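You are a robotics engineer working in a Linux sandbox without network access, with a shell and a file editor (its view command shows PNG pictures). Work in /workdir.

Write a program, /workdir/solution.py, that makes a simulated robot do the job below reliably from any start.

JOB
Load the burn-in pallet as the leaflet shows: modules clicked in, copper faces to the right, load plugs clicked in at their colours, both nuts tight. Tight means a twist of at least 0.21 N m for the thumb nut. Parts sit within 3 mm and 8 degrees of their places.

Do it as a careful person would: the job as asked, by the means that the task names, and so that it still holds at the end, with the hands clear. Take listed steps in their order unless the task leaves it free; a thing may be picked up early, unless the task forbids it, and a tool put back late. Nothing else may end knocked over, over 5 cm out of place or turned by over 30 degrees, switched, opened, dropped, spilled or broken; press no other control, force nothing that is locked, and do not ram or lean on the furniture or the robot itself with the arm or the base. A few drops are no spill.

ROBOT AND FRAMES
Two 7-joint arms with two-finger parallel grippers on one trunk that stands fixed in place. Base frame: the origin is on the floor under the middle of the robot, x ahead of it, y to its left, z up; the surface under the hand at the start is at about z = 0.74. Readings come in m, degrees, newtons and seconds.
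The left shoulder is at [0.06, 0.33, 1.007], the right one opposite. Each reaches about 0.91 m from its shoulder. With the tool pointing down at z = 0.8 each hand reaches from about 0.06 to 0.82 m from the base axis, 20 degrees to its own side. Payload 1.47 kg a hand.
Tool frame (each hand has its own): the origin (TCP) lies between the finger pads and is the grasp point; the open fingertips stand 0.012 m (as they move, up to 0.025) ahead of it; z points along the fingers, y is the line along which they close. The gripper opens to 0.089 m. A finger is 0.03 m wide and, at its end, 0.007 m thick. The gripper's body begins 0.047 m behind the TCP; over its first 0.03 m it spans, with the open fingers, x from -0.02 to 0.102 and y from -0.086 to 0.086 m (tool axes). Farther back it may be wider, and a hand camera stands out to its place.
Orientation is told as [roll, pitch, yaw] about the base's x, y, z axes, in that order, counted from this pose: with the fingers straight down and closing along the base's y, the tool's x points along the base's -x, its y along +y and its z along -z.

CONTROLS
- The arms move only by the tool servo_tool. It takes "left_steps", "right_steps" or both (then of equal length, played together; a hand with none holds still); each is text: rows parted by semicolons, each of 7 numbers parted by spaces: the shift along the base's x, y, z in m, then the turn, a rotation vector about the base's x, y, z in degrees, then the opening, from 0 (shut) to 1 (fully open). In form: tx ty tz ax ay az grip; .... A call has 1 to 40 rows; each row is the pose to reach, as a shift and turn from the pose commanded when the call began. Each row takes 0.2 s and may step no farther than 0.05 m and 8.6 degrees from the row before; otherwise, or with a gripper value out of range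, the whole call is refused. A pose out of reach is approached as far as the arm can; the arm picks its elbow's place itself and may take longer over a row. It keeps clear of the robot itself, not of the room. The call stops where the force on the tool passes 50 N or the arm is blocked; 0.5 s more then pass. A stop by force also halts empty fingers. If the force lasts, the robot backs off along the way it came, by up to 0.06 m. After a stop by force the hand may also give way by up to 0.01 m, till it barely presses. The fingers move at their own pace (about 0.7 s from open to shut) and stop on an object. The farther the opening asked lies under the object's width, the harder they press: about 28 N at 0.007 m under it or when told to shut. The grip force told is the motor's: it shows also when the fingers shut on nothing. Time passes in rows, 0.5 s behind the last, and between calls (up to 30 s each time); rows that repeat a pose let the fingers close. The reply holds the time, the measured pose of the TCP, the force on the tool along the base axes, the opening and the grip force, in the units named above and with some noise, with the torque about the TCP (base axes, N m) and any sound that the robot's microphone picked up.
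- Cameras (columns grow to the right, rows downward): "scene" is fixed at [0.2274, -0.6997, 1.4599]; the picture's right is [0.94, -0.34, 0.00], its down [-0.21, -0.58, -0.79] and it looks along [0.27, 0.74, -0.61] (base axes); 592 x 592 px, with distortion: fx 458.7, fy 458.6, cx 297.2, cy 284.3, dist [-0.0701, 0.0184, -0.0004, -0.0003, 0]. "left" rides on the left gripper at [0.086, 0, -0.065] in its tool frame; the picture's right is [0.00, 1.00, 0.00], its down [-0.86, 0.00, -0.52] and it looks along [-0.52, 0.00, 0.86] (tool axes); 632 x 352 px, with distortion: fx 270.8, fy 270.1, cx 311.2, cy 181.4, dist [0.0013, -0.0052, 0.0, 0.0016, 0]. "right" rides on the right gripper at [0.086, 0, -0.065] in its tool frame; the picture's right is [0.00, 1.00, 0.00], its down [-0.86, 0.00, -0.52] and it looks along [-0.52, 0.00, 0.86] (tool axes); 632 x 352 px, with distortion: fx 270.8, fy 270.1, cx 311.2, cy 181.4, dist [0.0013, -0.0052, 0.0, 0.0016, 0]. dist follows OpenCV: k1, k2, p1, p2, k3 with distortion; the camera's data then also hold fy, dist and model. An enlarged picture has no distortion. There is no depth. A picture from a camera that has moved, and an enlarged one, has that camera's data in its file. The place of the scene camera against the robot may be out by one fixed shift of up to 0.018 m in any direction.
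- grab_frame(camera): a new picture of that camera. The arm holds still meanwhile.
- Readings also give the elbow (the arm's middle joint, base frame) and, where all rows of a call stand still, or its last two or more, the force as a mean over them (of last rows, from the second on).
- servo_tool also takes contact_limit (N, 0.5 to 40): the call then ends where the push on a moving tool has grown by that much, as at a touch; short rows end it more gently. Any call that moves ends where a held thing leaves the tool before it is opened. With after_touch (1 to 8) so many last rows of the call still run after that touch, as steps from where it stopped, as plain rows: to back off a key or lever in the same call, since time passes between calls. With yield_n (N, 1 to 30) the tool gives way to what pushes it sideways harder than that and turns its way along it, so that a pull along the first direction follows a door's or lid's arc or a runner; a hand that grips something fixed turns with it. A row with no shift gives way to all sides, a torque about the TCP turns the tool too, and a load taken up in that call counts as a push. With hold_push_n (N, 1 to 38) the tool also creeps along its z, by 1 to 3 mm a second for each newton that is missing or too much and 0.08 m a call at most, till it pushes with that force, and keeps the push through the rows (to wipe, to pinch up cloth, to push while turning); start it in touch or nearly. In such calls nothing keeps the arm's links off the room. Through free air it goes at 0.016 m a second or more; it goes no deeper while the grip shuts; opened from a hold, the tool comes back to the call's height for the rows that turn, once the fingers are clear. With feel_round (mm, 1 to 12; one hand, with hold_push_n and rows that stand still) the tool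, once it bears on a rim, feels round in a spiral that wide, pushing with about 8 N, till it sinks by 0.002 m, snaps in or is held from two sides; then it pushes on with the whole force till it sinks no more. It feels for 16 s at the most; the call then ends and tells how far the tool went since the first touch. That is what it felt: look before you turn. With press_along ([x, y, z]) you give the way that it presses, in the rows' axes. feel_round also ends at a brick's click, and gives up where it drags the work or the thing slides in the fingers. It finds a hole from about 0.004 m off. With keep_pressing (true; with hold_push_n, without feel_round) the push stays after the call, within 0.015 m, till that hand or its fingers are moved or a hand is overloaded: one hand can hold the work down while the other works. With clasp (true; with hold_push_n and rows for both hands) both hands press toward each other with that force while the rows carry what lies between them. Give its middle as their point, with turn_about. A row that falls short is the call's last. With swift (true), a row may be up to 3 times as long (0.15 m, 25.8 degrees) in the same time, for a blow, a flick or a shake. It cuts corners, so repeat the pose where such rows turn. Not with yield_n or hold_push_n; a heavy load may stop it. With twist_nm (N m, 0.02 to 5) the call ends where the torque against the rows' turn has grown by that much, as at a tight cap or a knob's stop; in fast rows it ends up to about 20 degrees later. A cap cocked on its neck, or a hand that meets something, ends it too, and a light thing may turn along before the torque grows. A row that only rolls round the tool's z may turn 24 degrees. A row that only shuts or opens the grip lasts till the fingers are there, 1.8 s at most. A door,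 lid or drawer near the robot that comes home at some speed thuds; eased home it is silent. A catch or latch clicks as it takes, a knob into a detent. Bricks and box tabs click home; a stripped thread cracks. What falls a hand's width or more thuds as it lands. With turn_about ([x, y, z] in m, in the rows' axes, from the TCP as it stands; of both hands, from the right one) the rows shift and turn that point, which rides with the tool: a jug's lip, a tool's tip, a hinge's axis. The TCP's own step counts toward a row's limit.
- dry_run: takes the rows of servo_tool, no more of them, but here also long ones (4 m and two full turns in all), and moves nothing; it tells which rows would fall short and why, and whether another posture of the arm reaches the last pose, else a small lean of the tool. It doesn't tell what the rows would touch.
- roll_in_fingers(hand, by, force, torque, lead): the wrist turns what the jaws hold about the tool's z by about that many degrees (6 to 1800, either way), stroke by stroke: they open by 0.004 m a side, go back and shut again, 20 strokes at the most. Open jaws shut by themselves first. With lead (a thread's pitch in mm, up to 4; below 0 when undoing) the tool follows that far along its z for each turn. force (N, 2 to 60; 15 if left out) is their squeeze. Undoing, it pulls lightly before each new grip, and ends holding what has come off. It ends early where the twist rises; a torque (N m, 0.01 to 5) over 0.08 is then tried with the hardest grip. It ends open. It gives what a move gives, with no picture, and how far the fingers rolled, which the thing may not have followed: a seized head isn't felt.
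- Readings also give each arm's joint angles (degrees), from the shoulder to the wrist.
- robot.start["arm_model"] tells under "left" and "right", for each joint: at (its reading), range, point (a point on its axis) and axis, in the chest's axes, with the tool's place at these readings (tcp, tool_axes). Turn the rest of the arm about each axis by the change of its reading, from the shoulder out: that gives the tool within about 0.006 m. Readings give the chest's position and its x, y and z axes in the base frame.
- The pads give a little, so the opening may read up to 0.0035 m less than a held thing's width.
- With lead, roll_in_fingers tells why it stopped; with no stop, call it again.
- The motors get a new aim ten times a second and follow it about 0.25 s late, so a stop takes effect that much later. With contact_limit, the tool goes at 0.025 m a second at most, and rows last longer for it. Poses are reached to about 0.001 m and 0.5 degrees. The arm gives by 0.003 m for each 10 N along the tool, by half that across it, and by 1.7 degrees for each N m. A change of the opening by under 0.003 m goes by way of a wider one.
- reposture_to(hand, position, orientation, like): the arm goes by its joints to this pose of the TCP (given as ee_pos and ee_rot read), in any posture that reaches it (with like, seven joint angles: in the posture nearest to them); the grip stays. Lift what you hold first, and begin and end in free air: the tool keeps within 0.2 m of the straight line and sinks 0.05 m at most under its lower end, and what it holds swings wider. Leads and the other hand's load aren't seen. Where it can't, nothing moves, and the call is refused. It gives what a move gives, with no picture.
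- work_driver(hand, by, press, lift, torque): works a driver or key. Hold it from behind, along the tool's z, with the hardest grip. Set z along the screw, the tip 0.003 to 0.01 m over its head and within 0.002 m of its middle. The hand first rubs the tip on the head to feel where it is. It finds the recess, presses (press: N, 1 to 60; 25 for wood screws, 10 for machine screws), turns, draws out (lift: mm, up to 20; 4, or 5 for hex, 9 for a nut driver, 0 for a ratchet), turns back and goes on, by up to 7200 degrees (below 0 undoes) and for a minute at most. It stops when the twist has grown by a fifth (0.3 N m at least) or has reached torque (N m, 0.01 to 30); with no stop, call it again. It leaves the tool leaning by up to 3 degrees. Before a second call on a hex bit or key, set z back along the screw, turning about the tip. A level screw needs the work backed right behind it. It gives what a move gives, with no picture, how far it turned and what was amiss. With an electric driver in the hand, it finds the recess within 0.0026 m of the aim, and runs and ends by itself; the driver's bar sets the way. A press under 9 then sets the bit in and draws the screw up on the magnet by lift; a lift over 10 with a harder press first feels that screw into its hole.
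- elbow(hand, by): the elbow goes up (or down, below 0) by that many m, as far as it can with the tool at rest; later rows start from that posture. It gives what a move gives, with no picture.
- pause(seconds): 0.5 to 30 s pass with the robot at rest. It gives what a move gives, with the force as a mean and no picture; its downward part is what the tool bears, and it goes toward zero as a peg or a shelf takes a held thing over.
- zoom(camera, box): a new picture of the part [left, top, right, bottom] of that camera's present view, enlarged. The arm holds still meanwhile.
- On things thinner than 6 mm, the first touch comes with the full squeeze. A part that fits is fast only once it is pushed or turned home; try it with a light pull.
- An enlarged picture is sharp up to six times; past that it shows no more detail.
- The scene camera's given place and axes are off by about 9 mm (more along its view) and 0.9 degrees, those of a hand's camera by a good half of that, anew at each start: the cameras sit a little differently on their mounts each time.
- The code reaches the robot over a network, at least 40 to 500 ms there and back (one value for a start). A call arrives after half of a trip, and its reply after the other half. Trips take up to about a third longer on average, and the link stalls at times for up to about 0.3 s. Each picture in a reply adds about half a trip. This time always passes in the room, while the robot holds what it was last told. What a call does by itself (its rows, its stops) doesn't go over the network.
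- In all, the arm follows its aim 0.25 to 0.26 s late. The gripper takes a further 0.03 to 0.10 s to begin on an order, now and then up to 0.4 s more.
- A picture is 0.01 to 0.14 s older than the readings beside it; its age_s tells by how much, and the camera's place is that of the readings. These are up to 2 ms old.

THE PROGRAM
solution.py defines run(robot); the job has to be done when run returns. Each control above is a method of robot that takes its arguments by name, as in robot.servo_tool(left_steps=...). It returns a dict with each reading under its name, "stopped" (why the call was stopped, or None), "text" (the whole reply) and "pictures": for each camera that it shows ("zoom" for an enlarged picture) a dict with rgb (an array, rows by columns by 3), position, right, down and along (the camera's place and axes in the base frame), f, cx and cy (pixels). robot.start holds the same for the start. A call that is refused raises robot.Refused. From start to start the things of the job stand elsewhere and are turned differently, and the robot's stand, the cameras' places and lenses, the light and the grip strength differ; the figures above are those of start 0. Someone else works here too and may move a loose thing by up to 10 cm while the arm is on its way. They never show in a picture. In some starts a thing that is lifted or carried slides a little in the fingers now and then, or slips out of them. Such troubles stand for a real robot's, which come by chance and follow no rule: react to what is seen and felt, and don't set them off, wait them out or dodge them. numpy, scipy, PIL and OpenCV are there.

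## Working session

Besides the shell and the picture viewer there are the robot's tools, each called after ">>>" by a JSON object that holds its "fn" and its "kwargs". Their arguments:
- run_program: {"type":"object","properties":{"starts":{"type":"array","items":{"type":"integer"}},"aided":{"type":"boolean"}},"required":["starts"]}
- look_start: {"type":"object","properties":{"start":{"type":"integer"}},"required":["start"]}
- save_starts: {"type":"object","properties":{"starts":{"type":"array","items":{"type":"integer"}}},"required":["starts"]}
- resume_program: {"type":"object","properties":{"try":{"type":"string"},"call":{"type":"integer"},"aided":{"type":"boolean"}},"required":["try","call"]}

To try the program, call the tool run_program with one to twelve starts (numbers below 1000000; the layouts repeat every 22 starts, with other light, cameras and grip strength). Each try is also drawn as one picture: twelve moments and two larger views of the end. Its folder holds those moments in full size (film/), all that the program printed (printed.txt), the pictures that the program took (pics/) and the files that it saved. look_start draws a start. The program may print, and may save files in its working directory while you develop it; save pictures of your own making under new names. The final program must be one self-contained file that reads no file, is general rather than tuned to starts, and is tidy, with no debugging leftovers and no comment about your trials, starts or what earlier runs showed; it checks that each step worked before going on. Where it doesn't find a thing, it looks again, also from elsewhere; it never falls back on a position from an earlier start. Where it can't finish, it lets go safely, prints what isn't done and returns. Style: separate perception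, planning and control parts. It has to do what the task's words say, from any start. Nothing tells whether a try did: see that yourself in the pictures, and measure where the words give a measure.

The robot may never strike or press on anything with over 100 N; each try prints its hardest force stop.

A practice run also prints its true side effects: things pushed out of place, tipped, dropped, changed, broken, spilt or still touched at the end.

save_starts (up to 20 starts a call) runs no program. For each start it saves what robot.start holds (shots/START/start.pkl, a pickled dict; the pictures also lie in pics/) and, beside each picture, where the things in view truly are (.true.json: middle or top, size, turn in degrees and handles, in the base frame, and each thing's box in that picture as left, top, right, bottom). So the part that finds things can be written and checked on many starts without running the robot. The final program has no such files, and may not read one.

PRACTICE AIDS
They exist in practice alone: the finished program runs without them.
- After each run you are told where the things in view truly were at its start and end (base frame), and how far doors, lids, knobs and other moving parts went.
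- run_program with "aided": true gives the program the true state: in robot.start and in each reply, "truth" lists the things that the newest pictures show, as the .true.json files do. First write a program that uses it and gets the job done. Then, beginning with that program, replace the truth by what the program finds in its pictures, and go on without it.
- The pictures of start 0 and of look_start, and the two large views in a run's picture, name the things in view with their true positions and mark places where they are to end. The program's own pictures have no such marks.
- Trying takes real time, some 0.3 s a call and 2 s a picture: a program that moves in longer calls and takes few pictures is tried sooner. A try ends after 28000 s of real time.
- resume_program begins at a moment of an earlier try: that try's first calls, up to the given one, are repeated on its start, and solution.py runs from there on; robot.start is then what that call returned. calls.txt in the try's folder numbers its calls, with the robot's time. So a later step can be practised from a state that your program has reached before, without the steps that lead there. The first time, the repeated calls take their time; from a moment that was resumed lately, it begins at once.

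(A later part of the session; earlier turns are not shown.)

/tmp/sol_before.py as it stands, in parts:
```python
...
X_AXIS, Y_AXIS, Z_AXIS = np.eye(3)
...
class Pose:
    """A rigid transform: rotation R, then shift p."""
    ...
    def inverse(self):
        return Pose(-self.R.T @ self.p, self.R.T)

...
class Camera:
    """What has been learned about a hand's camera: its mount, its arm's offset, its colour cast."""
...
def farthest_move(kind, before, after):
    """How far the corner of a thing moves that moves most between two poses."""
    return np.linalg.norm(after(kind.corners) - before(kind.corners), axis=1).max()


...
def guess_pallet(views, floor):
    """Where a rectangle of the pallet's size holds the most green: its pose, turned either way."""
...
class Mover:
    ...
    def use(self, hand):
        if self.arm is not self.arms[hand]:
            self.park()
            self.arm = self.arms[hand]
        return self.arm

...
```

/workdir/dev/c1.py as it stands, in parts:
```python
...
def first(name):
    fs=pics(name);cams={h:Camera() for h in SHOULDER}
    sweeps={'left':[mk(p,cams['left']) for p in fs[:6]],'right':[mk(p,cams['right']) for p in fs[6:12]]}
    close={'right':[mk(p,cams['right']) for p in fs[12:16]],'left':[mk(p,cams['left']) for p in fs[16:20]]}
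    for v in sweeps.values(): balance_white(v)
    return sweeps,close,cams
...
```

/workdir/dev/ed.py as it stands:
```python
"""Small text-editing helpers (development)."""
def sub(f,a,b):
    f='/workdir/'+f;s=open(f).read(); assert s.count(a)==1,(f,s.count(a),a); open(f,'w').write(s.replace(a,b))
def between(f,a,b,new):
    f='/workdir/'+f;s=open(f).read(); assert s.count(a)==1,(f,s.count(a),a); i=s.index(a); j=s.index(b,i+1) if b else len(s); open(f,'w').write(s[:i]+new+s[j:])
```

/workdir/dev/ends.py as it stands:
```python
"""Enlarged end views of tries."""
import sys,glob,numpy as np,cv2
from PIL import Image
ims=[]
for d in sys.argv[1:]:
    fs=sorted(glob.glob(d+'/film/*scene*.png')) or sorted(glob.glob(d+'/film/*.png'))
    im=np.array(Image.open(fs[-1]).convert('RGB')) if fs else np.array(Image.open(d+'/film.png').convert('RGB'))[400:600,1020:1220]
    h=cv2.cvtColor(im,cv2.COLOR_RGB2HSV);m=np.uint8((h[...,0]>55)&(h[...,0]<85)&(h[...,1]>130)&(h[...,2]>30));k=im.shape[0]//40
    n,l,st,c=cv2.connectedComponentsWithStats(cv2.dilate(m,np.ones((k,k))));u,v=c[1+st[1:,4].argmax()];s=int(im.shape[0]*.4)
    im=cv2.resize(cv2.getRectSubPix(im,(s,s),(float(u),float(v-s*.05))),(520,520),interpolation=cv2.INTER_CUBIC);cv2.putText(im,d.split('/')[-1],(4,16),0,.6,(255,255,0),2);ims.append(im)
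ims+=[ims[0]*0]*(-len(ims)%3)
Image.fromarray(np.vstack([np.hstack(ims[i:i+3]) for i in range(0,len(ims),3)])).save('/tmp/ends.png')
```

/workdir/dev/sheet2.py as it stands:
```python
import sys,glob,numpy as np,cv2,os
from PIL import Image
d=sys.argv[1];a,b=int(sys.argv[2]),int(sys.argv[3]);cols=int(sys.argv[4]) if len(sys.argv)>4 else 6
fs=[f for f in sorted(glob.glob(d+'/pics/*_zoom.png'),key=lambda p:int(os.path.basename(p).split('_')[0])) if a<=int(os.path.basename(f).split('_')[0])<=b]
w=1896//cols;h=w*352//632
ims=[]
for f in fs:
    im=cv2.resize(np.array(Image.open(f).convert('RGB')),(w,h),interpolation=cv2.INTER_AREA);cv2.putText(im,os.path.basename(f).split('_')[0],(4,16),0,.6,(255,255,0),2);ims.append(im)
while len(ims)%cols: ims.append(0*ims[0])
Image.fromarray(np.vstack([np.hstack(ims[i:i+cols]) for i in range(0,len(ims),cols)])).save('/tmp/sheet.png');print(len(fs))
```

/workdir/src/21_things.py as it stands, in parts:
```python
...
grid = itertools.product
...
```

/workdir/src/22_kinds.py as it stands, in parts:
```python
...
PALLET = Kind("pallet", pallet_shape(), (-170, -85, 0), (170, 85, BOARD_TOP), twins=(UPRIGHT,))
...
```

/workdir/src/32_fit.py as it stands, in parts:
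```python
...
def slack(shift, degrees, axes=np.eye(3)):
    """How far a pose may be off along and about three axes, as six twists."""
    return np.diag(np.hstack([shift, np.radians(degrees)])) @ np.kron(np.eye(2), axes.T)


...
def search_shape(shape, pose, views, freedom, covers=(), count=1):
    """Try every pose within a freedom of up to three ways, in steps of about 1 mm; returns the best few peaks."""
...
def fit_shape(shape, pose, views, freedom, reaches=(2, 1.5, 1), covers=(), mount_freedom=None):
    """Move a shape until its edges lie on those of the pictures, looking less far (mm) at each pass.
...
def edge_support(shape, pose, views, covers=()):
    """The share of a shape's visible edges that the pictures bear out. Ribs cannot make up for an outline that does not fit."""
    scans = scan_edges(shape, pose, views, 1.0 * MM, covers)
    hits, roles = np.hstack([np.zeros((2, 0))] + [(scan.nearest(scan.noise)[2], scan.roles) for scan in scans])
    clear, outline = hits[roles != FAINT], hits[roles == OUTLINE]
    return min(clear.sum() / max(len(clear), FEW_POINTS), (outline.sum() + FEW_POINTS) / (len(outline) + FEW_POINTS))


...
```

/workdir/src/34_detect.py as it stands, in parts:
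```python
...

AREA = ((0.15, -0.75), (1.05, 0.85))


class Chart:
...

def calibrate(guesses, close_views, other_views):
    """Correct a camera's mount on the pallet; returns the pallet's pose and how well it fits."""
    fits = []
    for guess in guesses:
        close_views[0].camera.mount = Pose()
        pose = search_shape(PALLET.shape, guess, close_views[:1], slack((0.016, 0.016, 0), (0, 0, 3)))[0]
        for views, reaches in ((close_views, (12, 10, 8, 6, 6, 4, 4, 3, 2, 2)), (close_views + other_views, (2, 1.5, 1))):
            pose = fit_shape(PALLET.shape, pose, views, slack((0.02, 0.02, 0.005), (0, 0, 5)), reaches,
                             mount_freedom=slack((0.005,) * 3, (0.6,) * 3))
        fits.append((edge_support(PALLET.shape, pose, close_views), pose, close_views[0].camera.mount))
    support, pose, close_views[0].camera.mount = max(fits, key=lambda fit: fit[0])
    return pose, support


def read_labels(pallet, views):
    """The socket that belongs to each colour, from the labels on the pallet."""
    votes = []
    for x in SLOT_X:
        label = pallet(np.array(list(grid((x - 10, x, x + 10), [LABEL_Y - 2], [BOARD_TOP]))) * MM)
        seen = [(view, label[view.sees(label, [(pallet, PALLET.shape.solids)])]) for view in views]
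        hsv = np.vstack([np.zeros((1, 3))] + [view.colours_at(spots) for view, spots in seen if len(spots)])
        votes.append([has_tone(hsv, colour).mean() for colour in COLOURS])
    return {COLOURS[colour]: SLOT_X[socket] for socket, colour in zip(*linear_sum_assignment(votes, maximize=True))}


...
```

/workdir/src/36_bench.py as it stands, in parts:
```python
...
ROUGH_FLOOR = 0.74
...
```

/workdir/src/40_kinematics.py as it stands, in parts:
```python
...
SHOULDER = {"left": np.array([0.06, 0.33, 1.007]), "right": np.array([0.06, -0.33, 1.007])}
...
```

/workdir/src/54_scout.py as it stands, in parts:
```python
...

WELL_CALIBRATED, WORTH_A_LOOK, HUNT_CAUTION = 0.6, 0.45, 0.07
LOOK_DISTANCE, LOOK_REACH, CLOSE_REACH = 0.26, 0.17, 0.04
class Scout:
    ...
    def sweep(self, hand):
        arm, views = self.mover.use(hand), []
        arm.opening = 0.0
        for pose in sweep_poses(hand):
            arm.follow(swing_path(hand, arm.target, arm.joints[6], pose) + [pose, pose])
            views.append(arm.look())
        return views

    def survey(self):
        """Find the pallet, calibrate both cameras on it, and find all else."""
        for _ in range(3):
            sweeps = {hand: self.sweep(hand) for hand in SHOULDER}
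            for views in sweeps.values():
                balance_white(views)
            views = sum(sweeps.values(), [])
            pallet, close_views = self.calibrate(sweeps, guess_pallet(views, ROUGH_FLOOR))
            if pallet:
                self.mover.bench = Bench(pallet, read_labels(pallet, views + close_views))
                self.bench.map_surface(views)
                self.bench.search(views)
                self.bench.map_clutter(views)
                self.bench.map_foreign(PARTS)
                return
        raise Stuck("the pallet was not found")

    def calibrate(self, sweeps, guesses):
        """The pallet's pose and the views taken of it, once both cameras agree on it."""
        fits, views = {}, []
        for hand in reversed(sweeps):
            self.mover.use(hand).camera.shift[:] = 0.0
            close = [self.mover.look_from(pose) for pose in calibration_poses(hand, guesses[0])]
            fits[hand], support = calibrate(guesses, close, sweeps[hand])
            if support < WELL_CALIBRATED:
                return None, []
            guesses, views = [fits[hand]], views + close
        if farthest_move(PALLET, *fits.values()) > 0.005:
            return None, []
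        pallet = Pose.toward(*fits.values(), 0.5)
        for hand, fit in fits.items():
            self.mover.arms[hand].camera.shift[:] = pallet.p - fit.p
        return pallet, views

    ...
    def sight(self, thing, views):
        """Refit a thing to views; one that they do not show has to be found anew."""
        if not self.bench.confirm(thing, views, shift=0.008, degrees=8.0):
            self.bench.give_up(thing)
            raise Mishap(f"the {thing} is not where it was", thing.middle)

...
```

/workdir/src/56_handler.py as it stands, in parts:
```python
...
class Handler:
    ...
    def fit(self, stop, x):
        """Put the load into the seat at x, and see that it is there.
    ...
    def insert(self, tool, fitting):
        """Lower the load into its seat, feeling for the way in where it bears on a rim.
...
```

View /tmp/m.png

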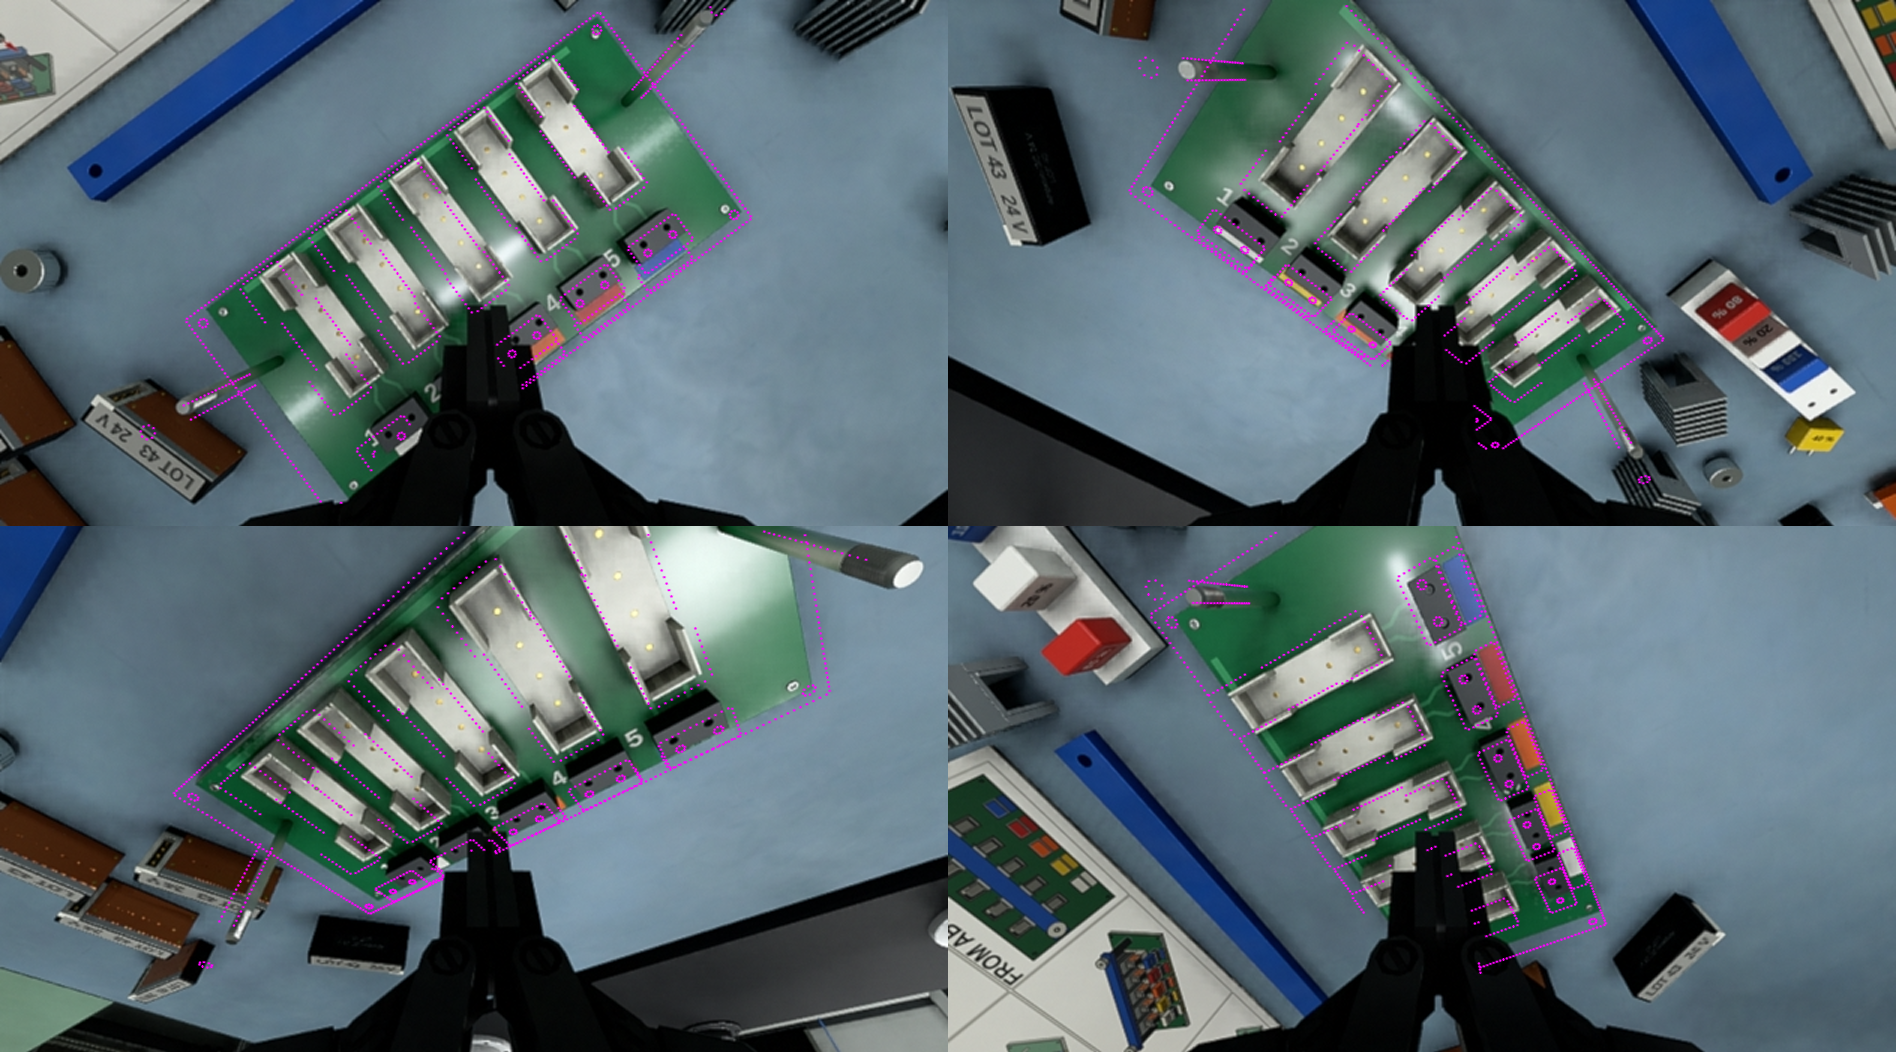

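```bash
cd /workdir && python3 - <<'EOF'
import sys; sys.path.insert(0,'dev')
from ed import *
between('src/34_detect.py','def calibrate(guesses','def read_labels','''def calibrate(guesses, close_views, other_views):
    """Correct a camera's mount on the pallet; returns the pallet's pose and how well it fits.

    The fit sets out from several views, and from several places of the camera along its line of sight.
    """
    camera, shape, fits = close_views[0].camera, PALLET.shape, []
    freedoms = dict(freedom=slack((0.02, 0.02, 0.005), (0, 0, 5)), mount_freedom=slack((0.005, 0.005, 0.008), (0.6,) * 3))
    for view, depth, guess in grid(close_views, (0.0, -0.012, 0.012), guesses):
        camera.mount = Pose(depth * Z_AXIS)
        pose = search_shape(shape, guess, [view], slack((0.016, 0.016, 0), (0, 0, 3)))[0]
        pose = fit_shape(shape, pose, close_views, reaches=(12, 10, 8, 6, 6, 4, 4, 3, 2, 2), **freedoms)
        fits.append((edge_support(shape, pose, close_views), pose, camera.mount))
        if sum(fit[0] > WELL_CALIBRATED for fit in fits) > 2:
            break
    _, pose, camera.mount = max(fits, key=lambda fit: fit[0])
    pose = fit_shape(shape, pose, close_views + other_views, **freedoms)
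    return pose, edge_support(shape, pose, close_views)


''')
sub('src/34_detect.py','AREA = ((0.15, -0.75), (1.05, 0.85))\n','AREA = ((0.15, -0.75), (1.05, 0.85))\nWELL_CALIBRATED = 0.6\n')
sub('src/54_scout.py','WELL_CALIBRATED, WORTH_A_LOOK, HUNT_CAUTION = 0.6, 0.45, 0.07','WORTH_A_LOOK, HUNT_CAUTION = 0.45, 0.07')
EOF
cd dev; export OMP_NUM_THREADS=1; (python3 -u c1.py $(ls ../keep | grep -E "^(029|031|034)") > /tmp/c1a.txt 2>&1 &) ; time python3 -u c1.py $(ls ../keep | grep -E "^(030|036)") | sed 's/ f 264.*//'; sed 's/ f 264.*//' /tmp/c1a.txt; grep -h "= calibrate" ../runs/0[12]*/log.txt | grep -o "mount.*" | awk '{print}' | head -0; grep -n "def finger_boxes" -A14 ../src/*.py
```

```text
030_start13210 116 guess [ 0.542 -0.022  0.74 ] 96.00000000000001
   right [533.6299 -25.585  740.2289] -84.37 support 0.80 mount [-0.5904  3.0811  1.1881] [ 0.1206  0.5763 -0.3489]
   left [534.261  -25.9213 739.311 ] -84.39 support 0.85 mount [-1.5104  2.07   -3.9635] [-0.3415 -0.4869 -0.2688]
   gap 1.2
030_start14311 150 guess [0.53  0.134 0.74 ] 114.00000000000001
   right [531.6803 132.7832 739.9604] -65.64 support 0.85 mount [ 2.3893 -1.5198 -3.5009] [ 0.0309 -0.0592  0.2361]
   left [532.5227 133.1236 739.226 ] -65.66 support 0.87 mount [-1.0524  0.7804 14.5084] [ 0.2995  0.2343 -0.2399]
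   gap 1.2
030_start15412 109 guess [0.582 0.082 0.74 ] 89.99999999999999
   right [583.0824  80.2211 740.3344] -89.98 support 0.85 mount [ 1.1974 -1.9388  5.6584] [-0.1901 -0.1247  0.3191]
   left [582.6773  80.8207 739.5203] -90.0 support 0.83 mount [ 5.4253  0.0758 11.0119] [ 0.5001 -0.4193  0.1225]
   gap 1.1
030_start16515 120 guess [0.478 0.066 0.74 ] 86.0
   right [477.1431  70.8995 739.9316] -93.63 support 0.83 mount [ 4.1651 -0.3344 -1.1657] [ 0.0622 -0.1878 -0.0629]
   left [476.6836  71.5887 739.4528] -93.63 support 0.87 mount [-3.4588  3.8231 12.1575] [ 0.1557  0.2119 -0.8405]
   gap 1.0
030_start17616 115 guess [0.494 0.094 0.74 ] 148.0
   right [501.7438 101.6175 739.9915] 148.12 support 0.83 mount [0.8904 1.2695 2.031 ] [ 0.0219 -0.576  -0.295 ]
   left [501.0046 101.3556 739.4408] 148.07 support 0.80 mount [-4.4574 -0.5409  1.4301] [-0.1363  0.0223 -0.014 ]
   gap 1.1
030_start22005 104 guess [ 0.602 -0.026  0.74 ] 88.0
   right [595.7125 -15.1489 740.7309] -91.34 support 0.82 mount [-0.0434  3.0373 -2.8131] [ 0.0499 -0.5231  0.3261]
   left [596.433  -15.3234 739.5183] -91.34 support 0.82 mount [-0.8086  3.2401 13.8141] [-0.2799  0.1391  0.5206]
   gap 1.4
036_start18719 104 guess [ 0.522 -0.01   0.74 ] 89.99999999999999
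   right [517.5935 -12.4121 740.5227] -91.3 support 0.82 mount [ -0.1147   0.8659 -13.9229] [-0.2     0.2551  0.1789]
   left [518.2555 -11.9749 740.0119] -91.3 support 0.84 mount [ 3.2332  4.6506 -2.4693] [-0.2577 -0.0064 -0.3334]
   gap 1.0
036_start19813 136 guess [0.49  0.066 0.74 ] 170.0
   right [488.3384  67.4697 740.0622] -8.19 support 0.86 mount [-2.9447 -3.9093 -2.7069] [-0.1738 -0.1465  0.2191]
   left [488.4775  66.7301 739.3709] -8.17 support 0.85 mount [-3.1021  2.0476 -7.3445] [-0.0272 -0.3106  0.3372]
   gap 1.1
036_start22004 140 guess [0.59  0.106 0.74 ] 86.0
   right [584.8697 105.427  740.1343] -91.45 support 0.85 mount [ 5.0403  1.8656 -8.2732] [-0.2164 -0.1092  0.0334]
   left [585.2899 104.6821 739.3096] -91.43 support 0.85 mount [ 6.2494  5.413  -9.4028] [-0.3152 -0.2149 -0.0949]
   gap 1.2
036_start22006 174 guess [ 0.582 -0.018  0.74 ] 89.99999999999999
   right [583.0102 -19.4251 740.3248] -90.0 support 0.85 mount [0.4446 3.4214 5.3413] [ 0.1866  0.3537 -0.0575]
   left [583.0333 -20.305  739.1754] -89.99 support 0.79 mount [ 0.911  -4.2892  8.0207] [ 0.1247 -0.1316  0.2239]
   gap 1.5
036_start22008 166 guess [ 0.602 -0.034  0.74 ] 88.0
   right [600.5204 -29.5614 740.4986] -92.47 support 0.84 mount [-6.4804  0.3666 -9.5187] [-0.4202  0.642  -0.1092]
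   left [599.8882 -28.8479 739.4624] -92.52 support 0.85 mount [1.6395 0.4264 6.6194] [0.0133 0.0232 0.1656]
   gap 1.5
036_start22014 60 guess [ 0.546 -0.03   0.74 ] 89.99999999999999
   right [542.3029 -37.6954 740.2414] -90.63 support 0.85 mount [-1.9751 -5.5591 11.5586] [-0.0971  0.1619 -0.2341]
   left [542.6502 -37.223  739.647 ] -90.65 support 0.85 mount [ -5.5696   4.9057 -14.2897] [-0.2515  0.221   0.0812]
   gap 0.9
029_start11007 102 guess [0.514 0.014 0.74 ] 6.000000000000001
   right [515.2525  15.3573 740.3126] 5.46 support 0.83 mount [-1.1045 -0.7528  0.669 ] [-0.5882 -0.1714 -0.0078]
   left [516.0604  15.7217 739.2011] 5.45 support 0.85 mount [0.8853 0.6643 2.5778] [ 0.5934 -0.457  -0.25  ]
   gap 1.4
029_start12109 121 guess [0.574 0.082 0.74 ] 89.99999999999999
   right [577.1728  81.2993 740.1697] -89.94 support 0.86 mount [-3.8601  1.9364 -3.4495] [-0.3094  0.1899  0.4525]
   left [576.2922  81.1704 739.2843] -89.94 support 0.85 mount [ 1.3511 -1.9167 -0.0207] [0.2545 0.5966 0.2917]
   gap 1.3
029_start2222 127 guess [0.598 0.114 0.74 ] 88.0
   right [604.1561 121.6523 739.9691] -90.96 support 0.85 mount [-5.167   0.4113 -2.7788] [ 0.5963 -0.6094 -0.0449]
   left [603.4067 122.2148 739.6565] -90.99 support 0.84 mount [-0.9727 -3.7564 -3.7761] [-0.2205 -0.4982  0.0103]
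   gap 1.1
029_start7701 122 guess [ 0.47  -0.014  0.74 ] 156.0
   right [464.9811 -20.4789 739.8207] 157.13 support 0.80 mount [4.8949 1.7601 2.9172] [ 0.391   0.0226 -0.4064]
   left [465.3866 -21.3615 738.7696] 157.17 support 0.85 mount [-2.9315  3.7307 -9.4899] [-0.293   0.0874 -0.1237]
   gap 1.5
029_start8802 107 guess [ 0.59  -0.026  0.74 ] 92.0
   right [588.8185 -23.5074 740.558 ] -89.26 support 0.85 mount [-0.8616 -1.3183 -3.4827] [ 0.4598  0.1576 -0.383 ]
   left [588.749  -24.5364 738.8699] -89.27 support 0.85 mount [-1.9902  1.5926 -0.1272] [-0.1391 -0.0529  0.3107]
   gap 2.0
029_start9903 144 guess [0.602 0.122 0.74 ] 86.0
   right [599.8355 124.9711 739.7599] -93.01 support 0.82 mount [ 0.4134  4.3161 -4.9525] [-0.0711  0.2916 -0.251 ]
   left [600.5038 124.6524 739.2648] -93.01 support 0.85 mount [-3.0921  1.1889 10.287 ] [ 0.3235  0.3951 -0.3699]
   gap 0.9
031_start14311 125 guess [0.53  0.134 0.74 ] 114.00000000000001
   right [531.7599 132.6054 740.0144] -65.61 support 0.83 mount [ 2.6397 -1.2405 -3.5034] [ 0.0755 -0.0629  0.2117]
   left [532.6144 133.0327 739.1573] -65.68 support 0.86 mount [-1.0966  0.3829 14.582 ] [ 0.2529  0.2408 -0.2312]
   gap 1.5
031_start9903 240 guess [0.602 0.122 0.74 ] 86.0
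   right [599.8977 125.0168 740.159 ] -93.01 support 0.82 mount [ 0.4395  4.4721 -5.3163] [-0.0494  0.2912 -0.2407]
   left [600.4489 124.6371 739.2386] -93.05 support 0.85 mount [-2.8001  0.9909 10.3895] [ 0.2938  0.3436 -0.3473]
   gap 1.2
034_start13 185 guess [0.486 0.07  0.74 ] 170.0
   right [488.7587  67.6769 740.2699] -8.14 support 0.85 mount [-5.2175  1.1985  0.5201] [0.0368 0.6674 0.4396]
   left [488.0352  66.805  738.7281] -8.18 support 0.84 mount [ 4.346  -5.0844 10.407 ] [-0.1868  0.5039 -0.1009]
   gap 2.0
034_start4 181 guess [0.582 0.106 0.74 ] 88.0
   right [584.9236 105.512  739.9249] -91.35 support 0.85 mount [-1.7875 -2.4548 -3.7844] [-0.0848  0.3195  0.216 ]
   left [584.658  106.3678 739.3911] -91.4 support 0.83 mount [1.5817 0.3504 1.9406] [ 0.0343 -0.3411  0.1814]
   gap 1.1
034_start6 149 guess [ 0.582 -0.014  0.74 ] 89.99999999999999
   right [582.9792 -19.4548 740.2531] -89.96 support 0.82 mount [-1.9257  2.1437  1.2031] [-0.0288  0.0604  0.0969]
   left [582.469  -20.0072 739.765 ] -89.94 support 0.82 mount [-0.6849 -1.3846 -2.4506] [-0.1761  0.7336  0.2529]
   gap 1.0
034_start8 140 guess [ 0.606 -0.038  0.74 ] 88.0
   right [600.3624 -29.9319 740.3197] -92.47 support 0.85 mount [ -2.3466  -5.3944 -10.3877] [-0.1841  0.4723 -0.0152]
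   left [601.0744 -30.3686 739.9367] -92.48 support 0.86 mount [-0.8141  6.1816  4.3448] [-0.4613 -0.5164 -0.0874]
   gap 0.9
../src/21_things.py:156:def finger_boxes(width):
../src/21_things.py-157-    """Pads, ribs, pivots and links of both fingers in the tool frame."""
../src/21_things.py-158-    pieces = [(15.5, 0, 7, -39, 0), (8, 7, 13.5, -40, -9), (14, 5, 19, -52, -38),
../src/21_things.py-159-              (7, 12, 30, -60, -45), (7, 24, 42, -68, -52), (7, 36, 57, -77, -60)]
../src/21_things.py-160-    boxes = np.array([((-x, inner, back), (x, outer, front)) for x, inner, outer, back, front in pieces]) * MM
../src/21_things.py-161-    boxes += (0, width / 2, fingertip(width))
../src/21_things.py-162-    return np.vstack([boxes, np.sort(boxes * (1, -1, 1), axis=1)])
real	1m44.539s
user	1m8.301s
sys	0m8.944s
```

```bash
cd /workdir && python3 - <<'EOF'
import sys; sys.path.insert(0,'dev')
from ed import *
sub('src/54_scout.py','''        for _ in range(3):
            sweeps = {hand: self.sweep(hand) for hand in SHOULDER}
''','''        for _ in range(3):
            for arm in self.mover.arms.values():
                arm.camera = Camera()
            sweeps = {hand: self.sweep(hand) for hand in SHOULDER}
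''')
sub('src/54_scout.py','''            self.mover.use(hand).camera.shift[:] = 0.0
''','''            self.mover.use(hand)
''')
EOF
cd dev; cat > c3.py <<'EOF'
from c1 import *
rng=np.random.default_rng(1)
for name in sys.argv[1:]:
    sweeps,close,cams=first(name)
    guesses=guess_pallet(sum(sweeps.values(),[]),ROUGH_FLOOR);true={}
    for h in ('right','left'):
        P,s=calibrate(guesses,close[h],sweeps[h]);guesses=[P];true[h]=cams[h].mount
    for k in range(2):
        sweeps,close,cams=first(name);errs={}
        for h in cams:
            e=errs[h]=Pose(rng.choice([-1,1],3)*rng.uniform((.003,.003,.012),(.009,.009,.021)),Rotation.from_rotvec(np.radians(rng.uniform(-1,1,3))).as_matrix())
            for v in sweeps[h]+close[h]:
                v.told=v.told*true[h]*e.inverse()
        guesses=guess_pallet(sum(sweeps.values(),[]),ROUGH_FLOOR);o=['guess off %.0f'%(1e3*np.linalg.norm(guesses[0].p-P.p))]
        for h in ('right','left'):
            t0=time.time();Q,s=calibrate(guesses,close[h],sweeps[h]);guesses=[Q]
            o.append('%s %.2f off %.1f %.0fs%s'%(h,s,1e3*farthest_move(PALLET,P,Q),time.time()-t0,' BAD'*bool(s<.7)))
        print(name,*o,sep=' | ')
EOF
export OMP_NUM_THREADS=1; (timeout 500 python3 -u c3.py $(ls ../keep | grep -E "^(029|030|036)") > /tmp/c3.txt 2>&1 &); cd ..; python3 dev/ends.py runs/036_start*
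```

```text
(no output)
```

View /tmp/ends.png

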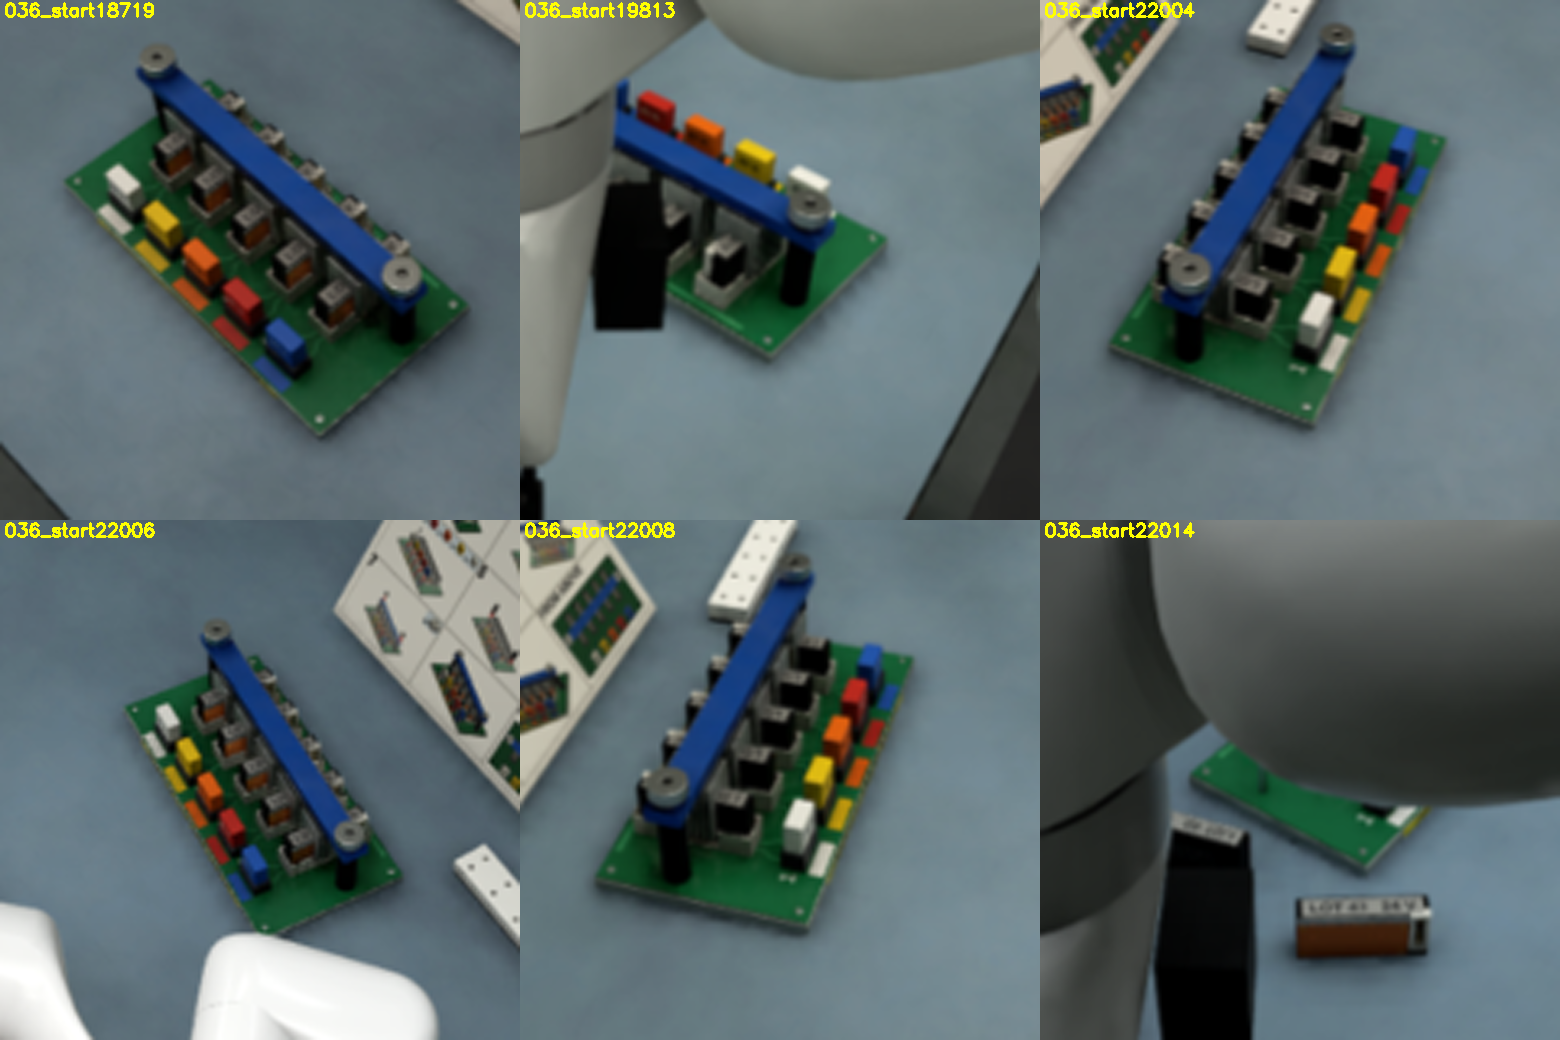

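```bash
cd /workdir && ls keep/036_start22006/pics | grep zoom.png | sed 's/_zoom.png//' | sort -n | tr '\n' ' '; python3 dev/sheet2.py keep/036_start22006 540 760; cat /tmp/c3.txt
```

```text
005 007 010 012 015 017 022 025 027 029 032 034 037 039 042 044 050 052 055 057 064 068 073 084 088 093 105 108 113 123 126 131 141 144 150 153 156 159 165 167 169 173 177 186 189 194 197 201 205 208 212 217 220 223 228 232 238 241 246 251 254 257 261 264 268 274 278 282 286 289 292 297 305 309 314 317 320 326 329 336 339 342 347 353 356 360 368 371 375 384 387 391 399 402 406 414 417 421 427 434 436 439 441 443 445 447 450 453 456 458 460 463 466 468 474 477 480 496 504 515 522 524 527 529 532 534 537 539 542 547 550 553 559 561 564 569 572 579 583 586 589 592 596 601 604 608 615 618 621 630 634 636 638 640 642 644 648 650 652 654 656 658 663 666 668 671 674 678 684 687 690 699 703 720 46
029_start11007 | guess off 14 | right 0.82 off 1.4 14s | left 0.85 off 0.1 8s
029_start11007 | guess off 11 | right 0.79 off 1.5 15s | left 0.83 off 0.0 4s
029_start12109 | guess off 23 | right 0.86 off 1.3 9s | left 0.82 off 0.0 2s
029_start12109 | guess off 5 | right 0.82 off 1.3 3s | left 0.83 off 0.0 4s
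029_start2222 | guess off 4 | right 0.85 off 1.1 5s | left 0.81 off 0.0 2s
029_start2222 | guess off 8 | right 0.83 off 1.1 4s | left 0.82 off 0.0 3s
029_start7701 | guess off 21 | right 0.77 off 1.6 4s | left 0.82 off 0.0 2s
```

View /tmp/sheet.png

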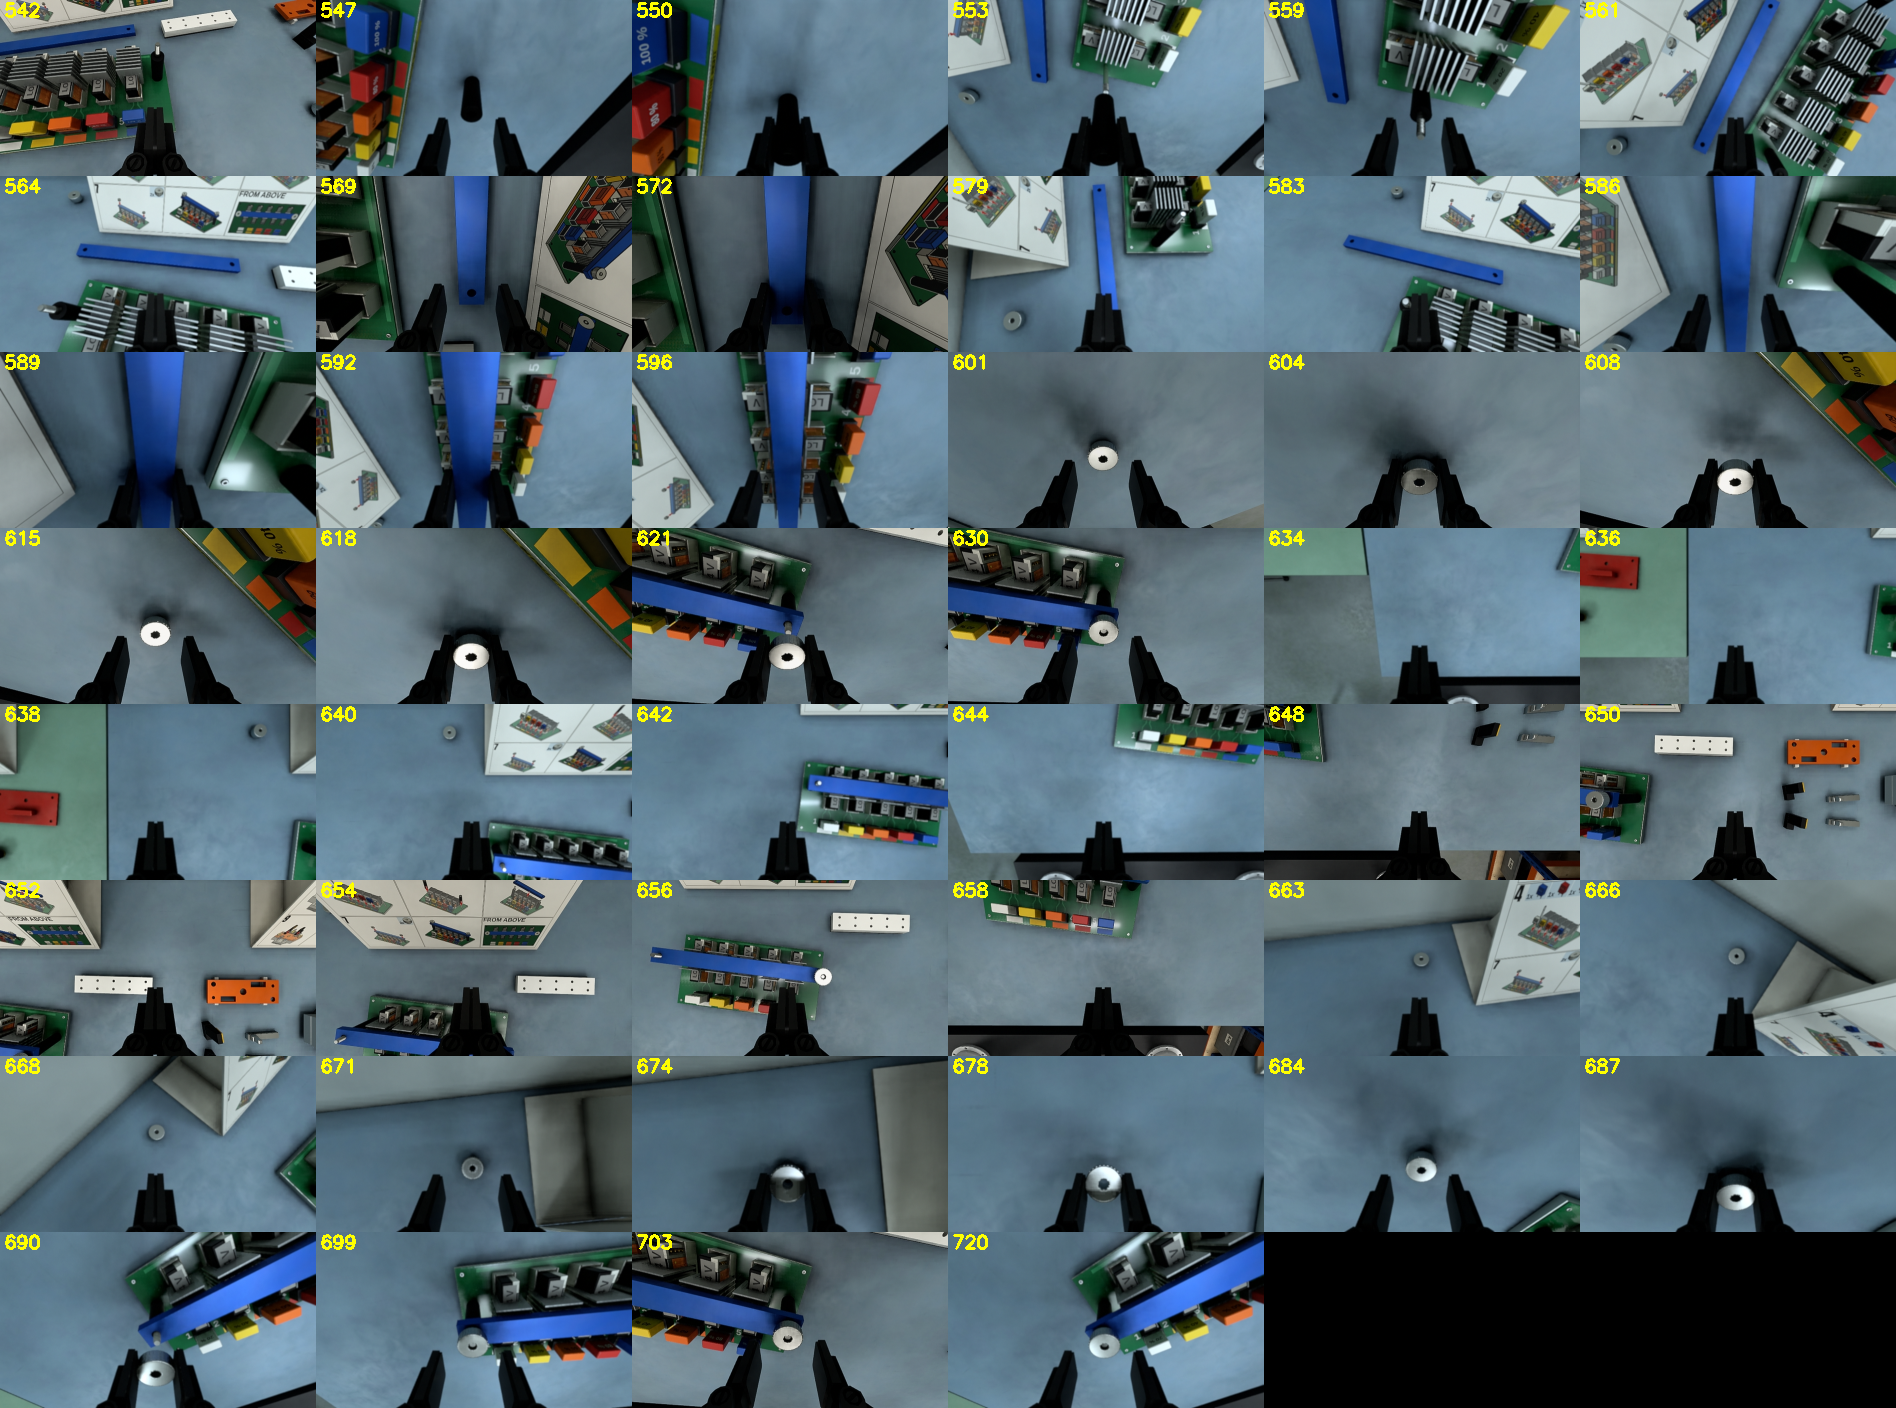

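```bash
cd /workdir && python3 dev/sheet2.py keep/036_start22006 395 541; cat /tmp/c3.txt; sed -n '375,500p' keep/036_start22006/calls.txt | awk '{printf "%s:%s%s ", $1,$2,substr($4,1,1)}'
```

```text
36
029_start11007 | guess off 14 | right 0.82 off 1.4 14s | left 0.85 off 0.1 8s
029_start11007 | guess off 11 | right 0.79 off 1.5 15s | left 0.83 off 0.0 4s
029_start12109 | guess off 23 | right 0.86 off 1.3 9s | left 0.82 off 0.0 2s
029_start12109 | guess off 5 | right 0.82 off 1.3 3s | left 0.83 off 0.0 4s
029_start2222 | guess off 4 | right 0.85 off 1.1 5s | left 0.81 off 0.0 2s
029_start2222 | guess off 8 | right 0.83 off 1.1 4s | left 0.82 off 0.0 3s
029_start7701 | guess off 21 | right 0.77 off 1.6 4s | left 0.82 off 0.0 2s
029_start7701 | guess off 18 | right 0.79 off 1.5 10s | left 0.78 off 0.0 2s
375:897.5s 376:900.4s 377:900.6z 378:903.0s 379:907.7s 380:909.3r 381:914.2s 382:915.4s 383:915.5z 384:918.4s 385:918.5z 386:923.2s 387:924.2s 388:924.4z 389:926.7s 390:926.9z 391:933.3s 392:933.5z 393:937.0s 394:937.2z 395:942.4s 396:942.6z 397:946.6s 398:947.7s 399:947.9z 400:954.1s 401:955.1s 402:955.4z 403:963.0s 404:963.2z 405:966.0s 406:966.2z 407:970.8s 408:971.0z 409:982.1s 410:983.6s 411:983.9z 412:990.1s 413:991.2s 414:991.4z 415:996.0s 416:996.1z 417:1005.5s 418:1009.3r 419:1013.0s 420:1015.9s 421:1016.1z 422:1018.9s 423:1020.4s 424:1020.6z 425:1022.3s 426:1027.1s 427:1027.3z 428:1031.0s 429:1049.0s 430:1050.1s 431:1051.4s 432:1068.8s 433:1069.6s 434:1071.0s 435:1074.8s 436:1075.9s 437:1077.3s 438:1082.7r 439:1087.8s 440:1088.0z 441:1091.9s 442:1109.2s 443:1110.2s 444:1111.5s 445:1114.5s 446:1116.3s 447:1119.5s 448:1119.7z 449:1122.5s 450:1129.5s 451:1130.8s 452:1148.1s 453:1149.0s 454:1150.4s 455:1153.8s 456:1156.8s 457:1161.9s 458:1162.1z 459:1165.2s 460:1166.5s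 461:1168.6s 462:1172.9s 463:1174.3r 464:1179.6s 465:1179.8z 466:1187.2s 467:1187.4z 468:1192.0s 469:1192.2z 470:1199.6s 471:1199.8z 472:1206.0s 473:1207.1s 474:1207.3z 475:1212.0s 476:1212.1z 477:1219.2s 478:1220.3s 479:1220.5z 480:1223.3s 481:1223.5z 482:1228.2s 483:1229.3s 484:1229.5z 485:1235.6s 486:1237.0r 487:1241.3s 488:1243.7s 489:1243.8z 490:1247.1s 491:1248.4s 492:1248.5z 493:1250.2s 494:1253.3s 495:1253.5z 496:1257.2s 497:1265.9s 498:1267.2s 499:1269.3s 500:1269.5z 
```

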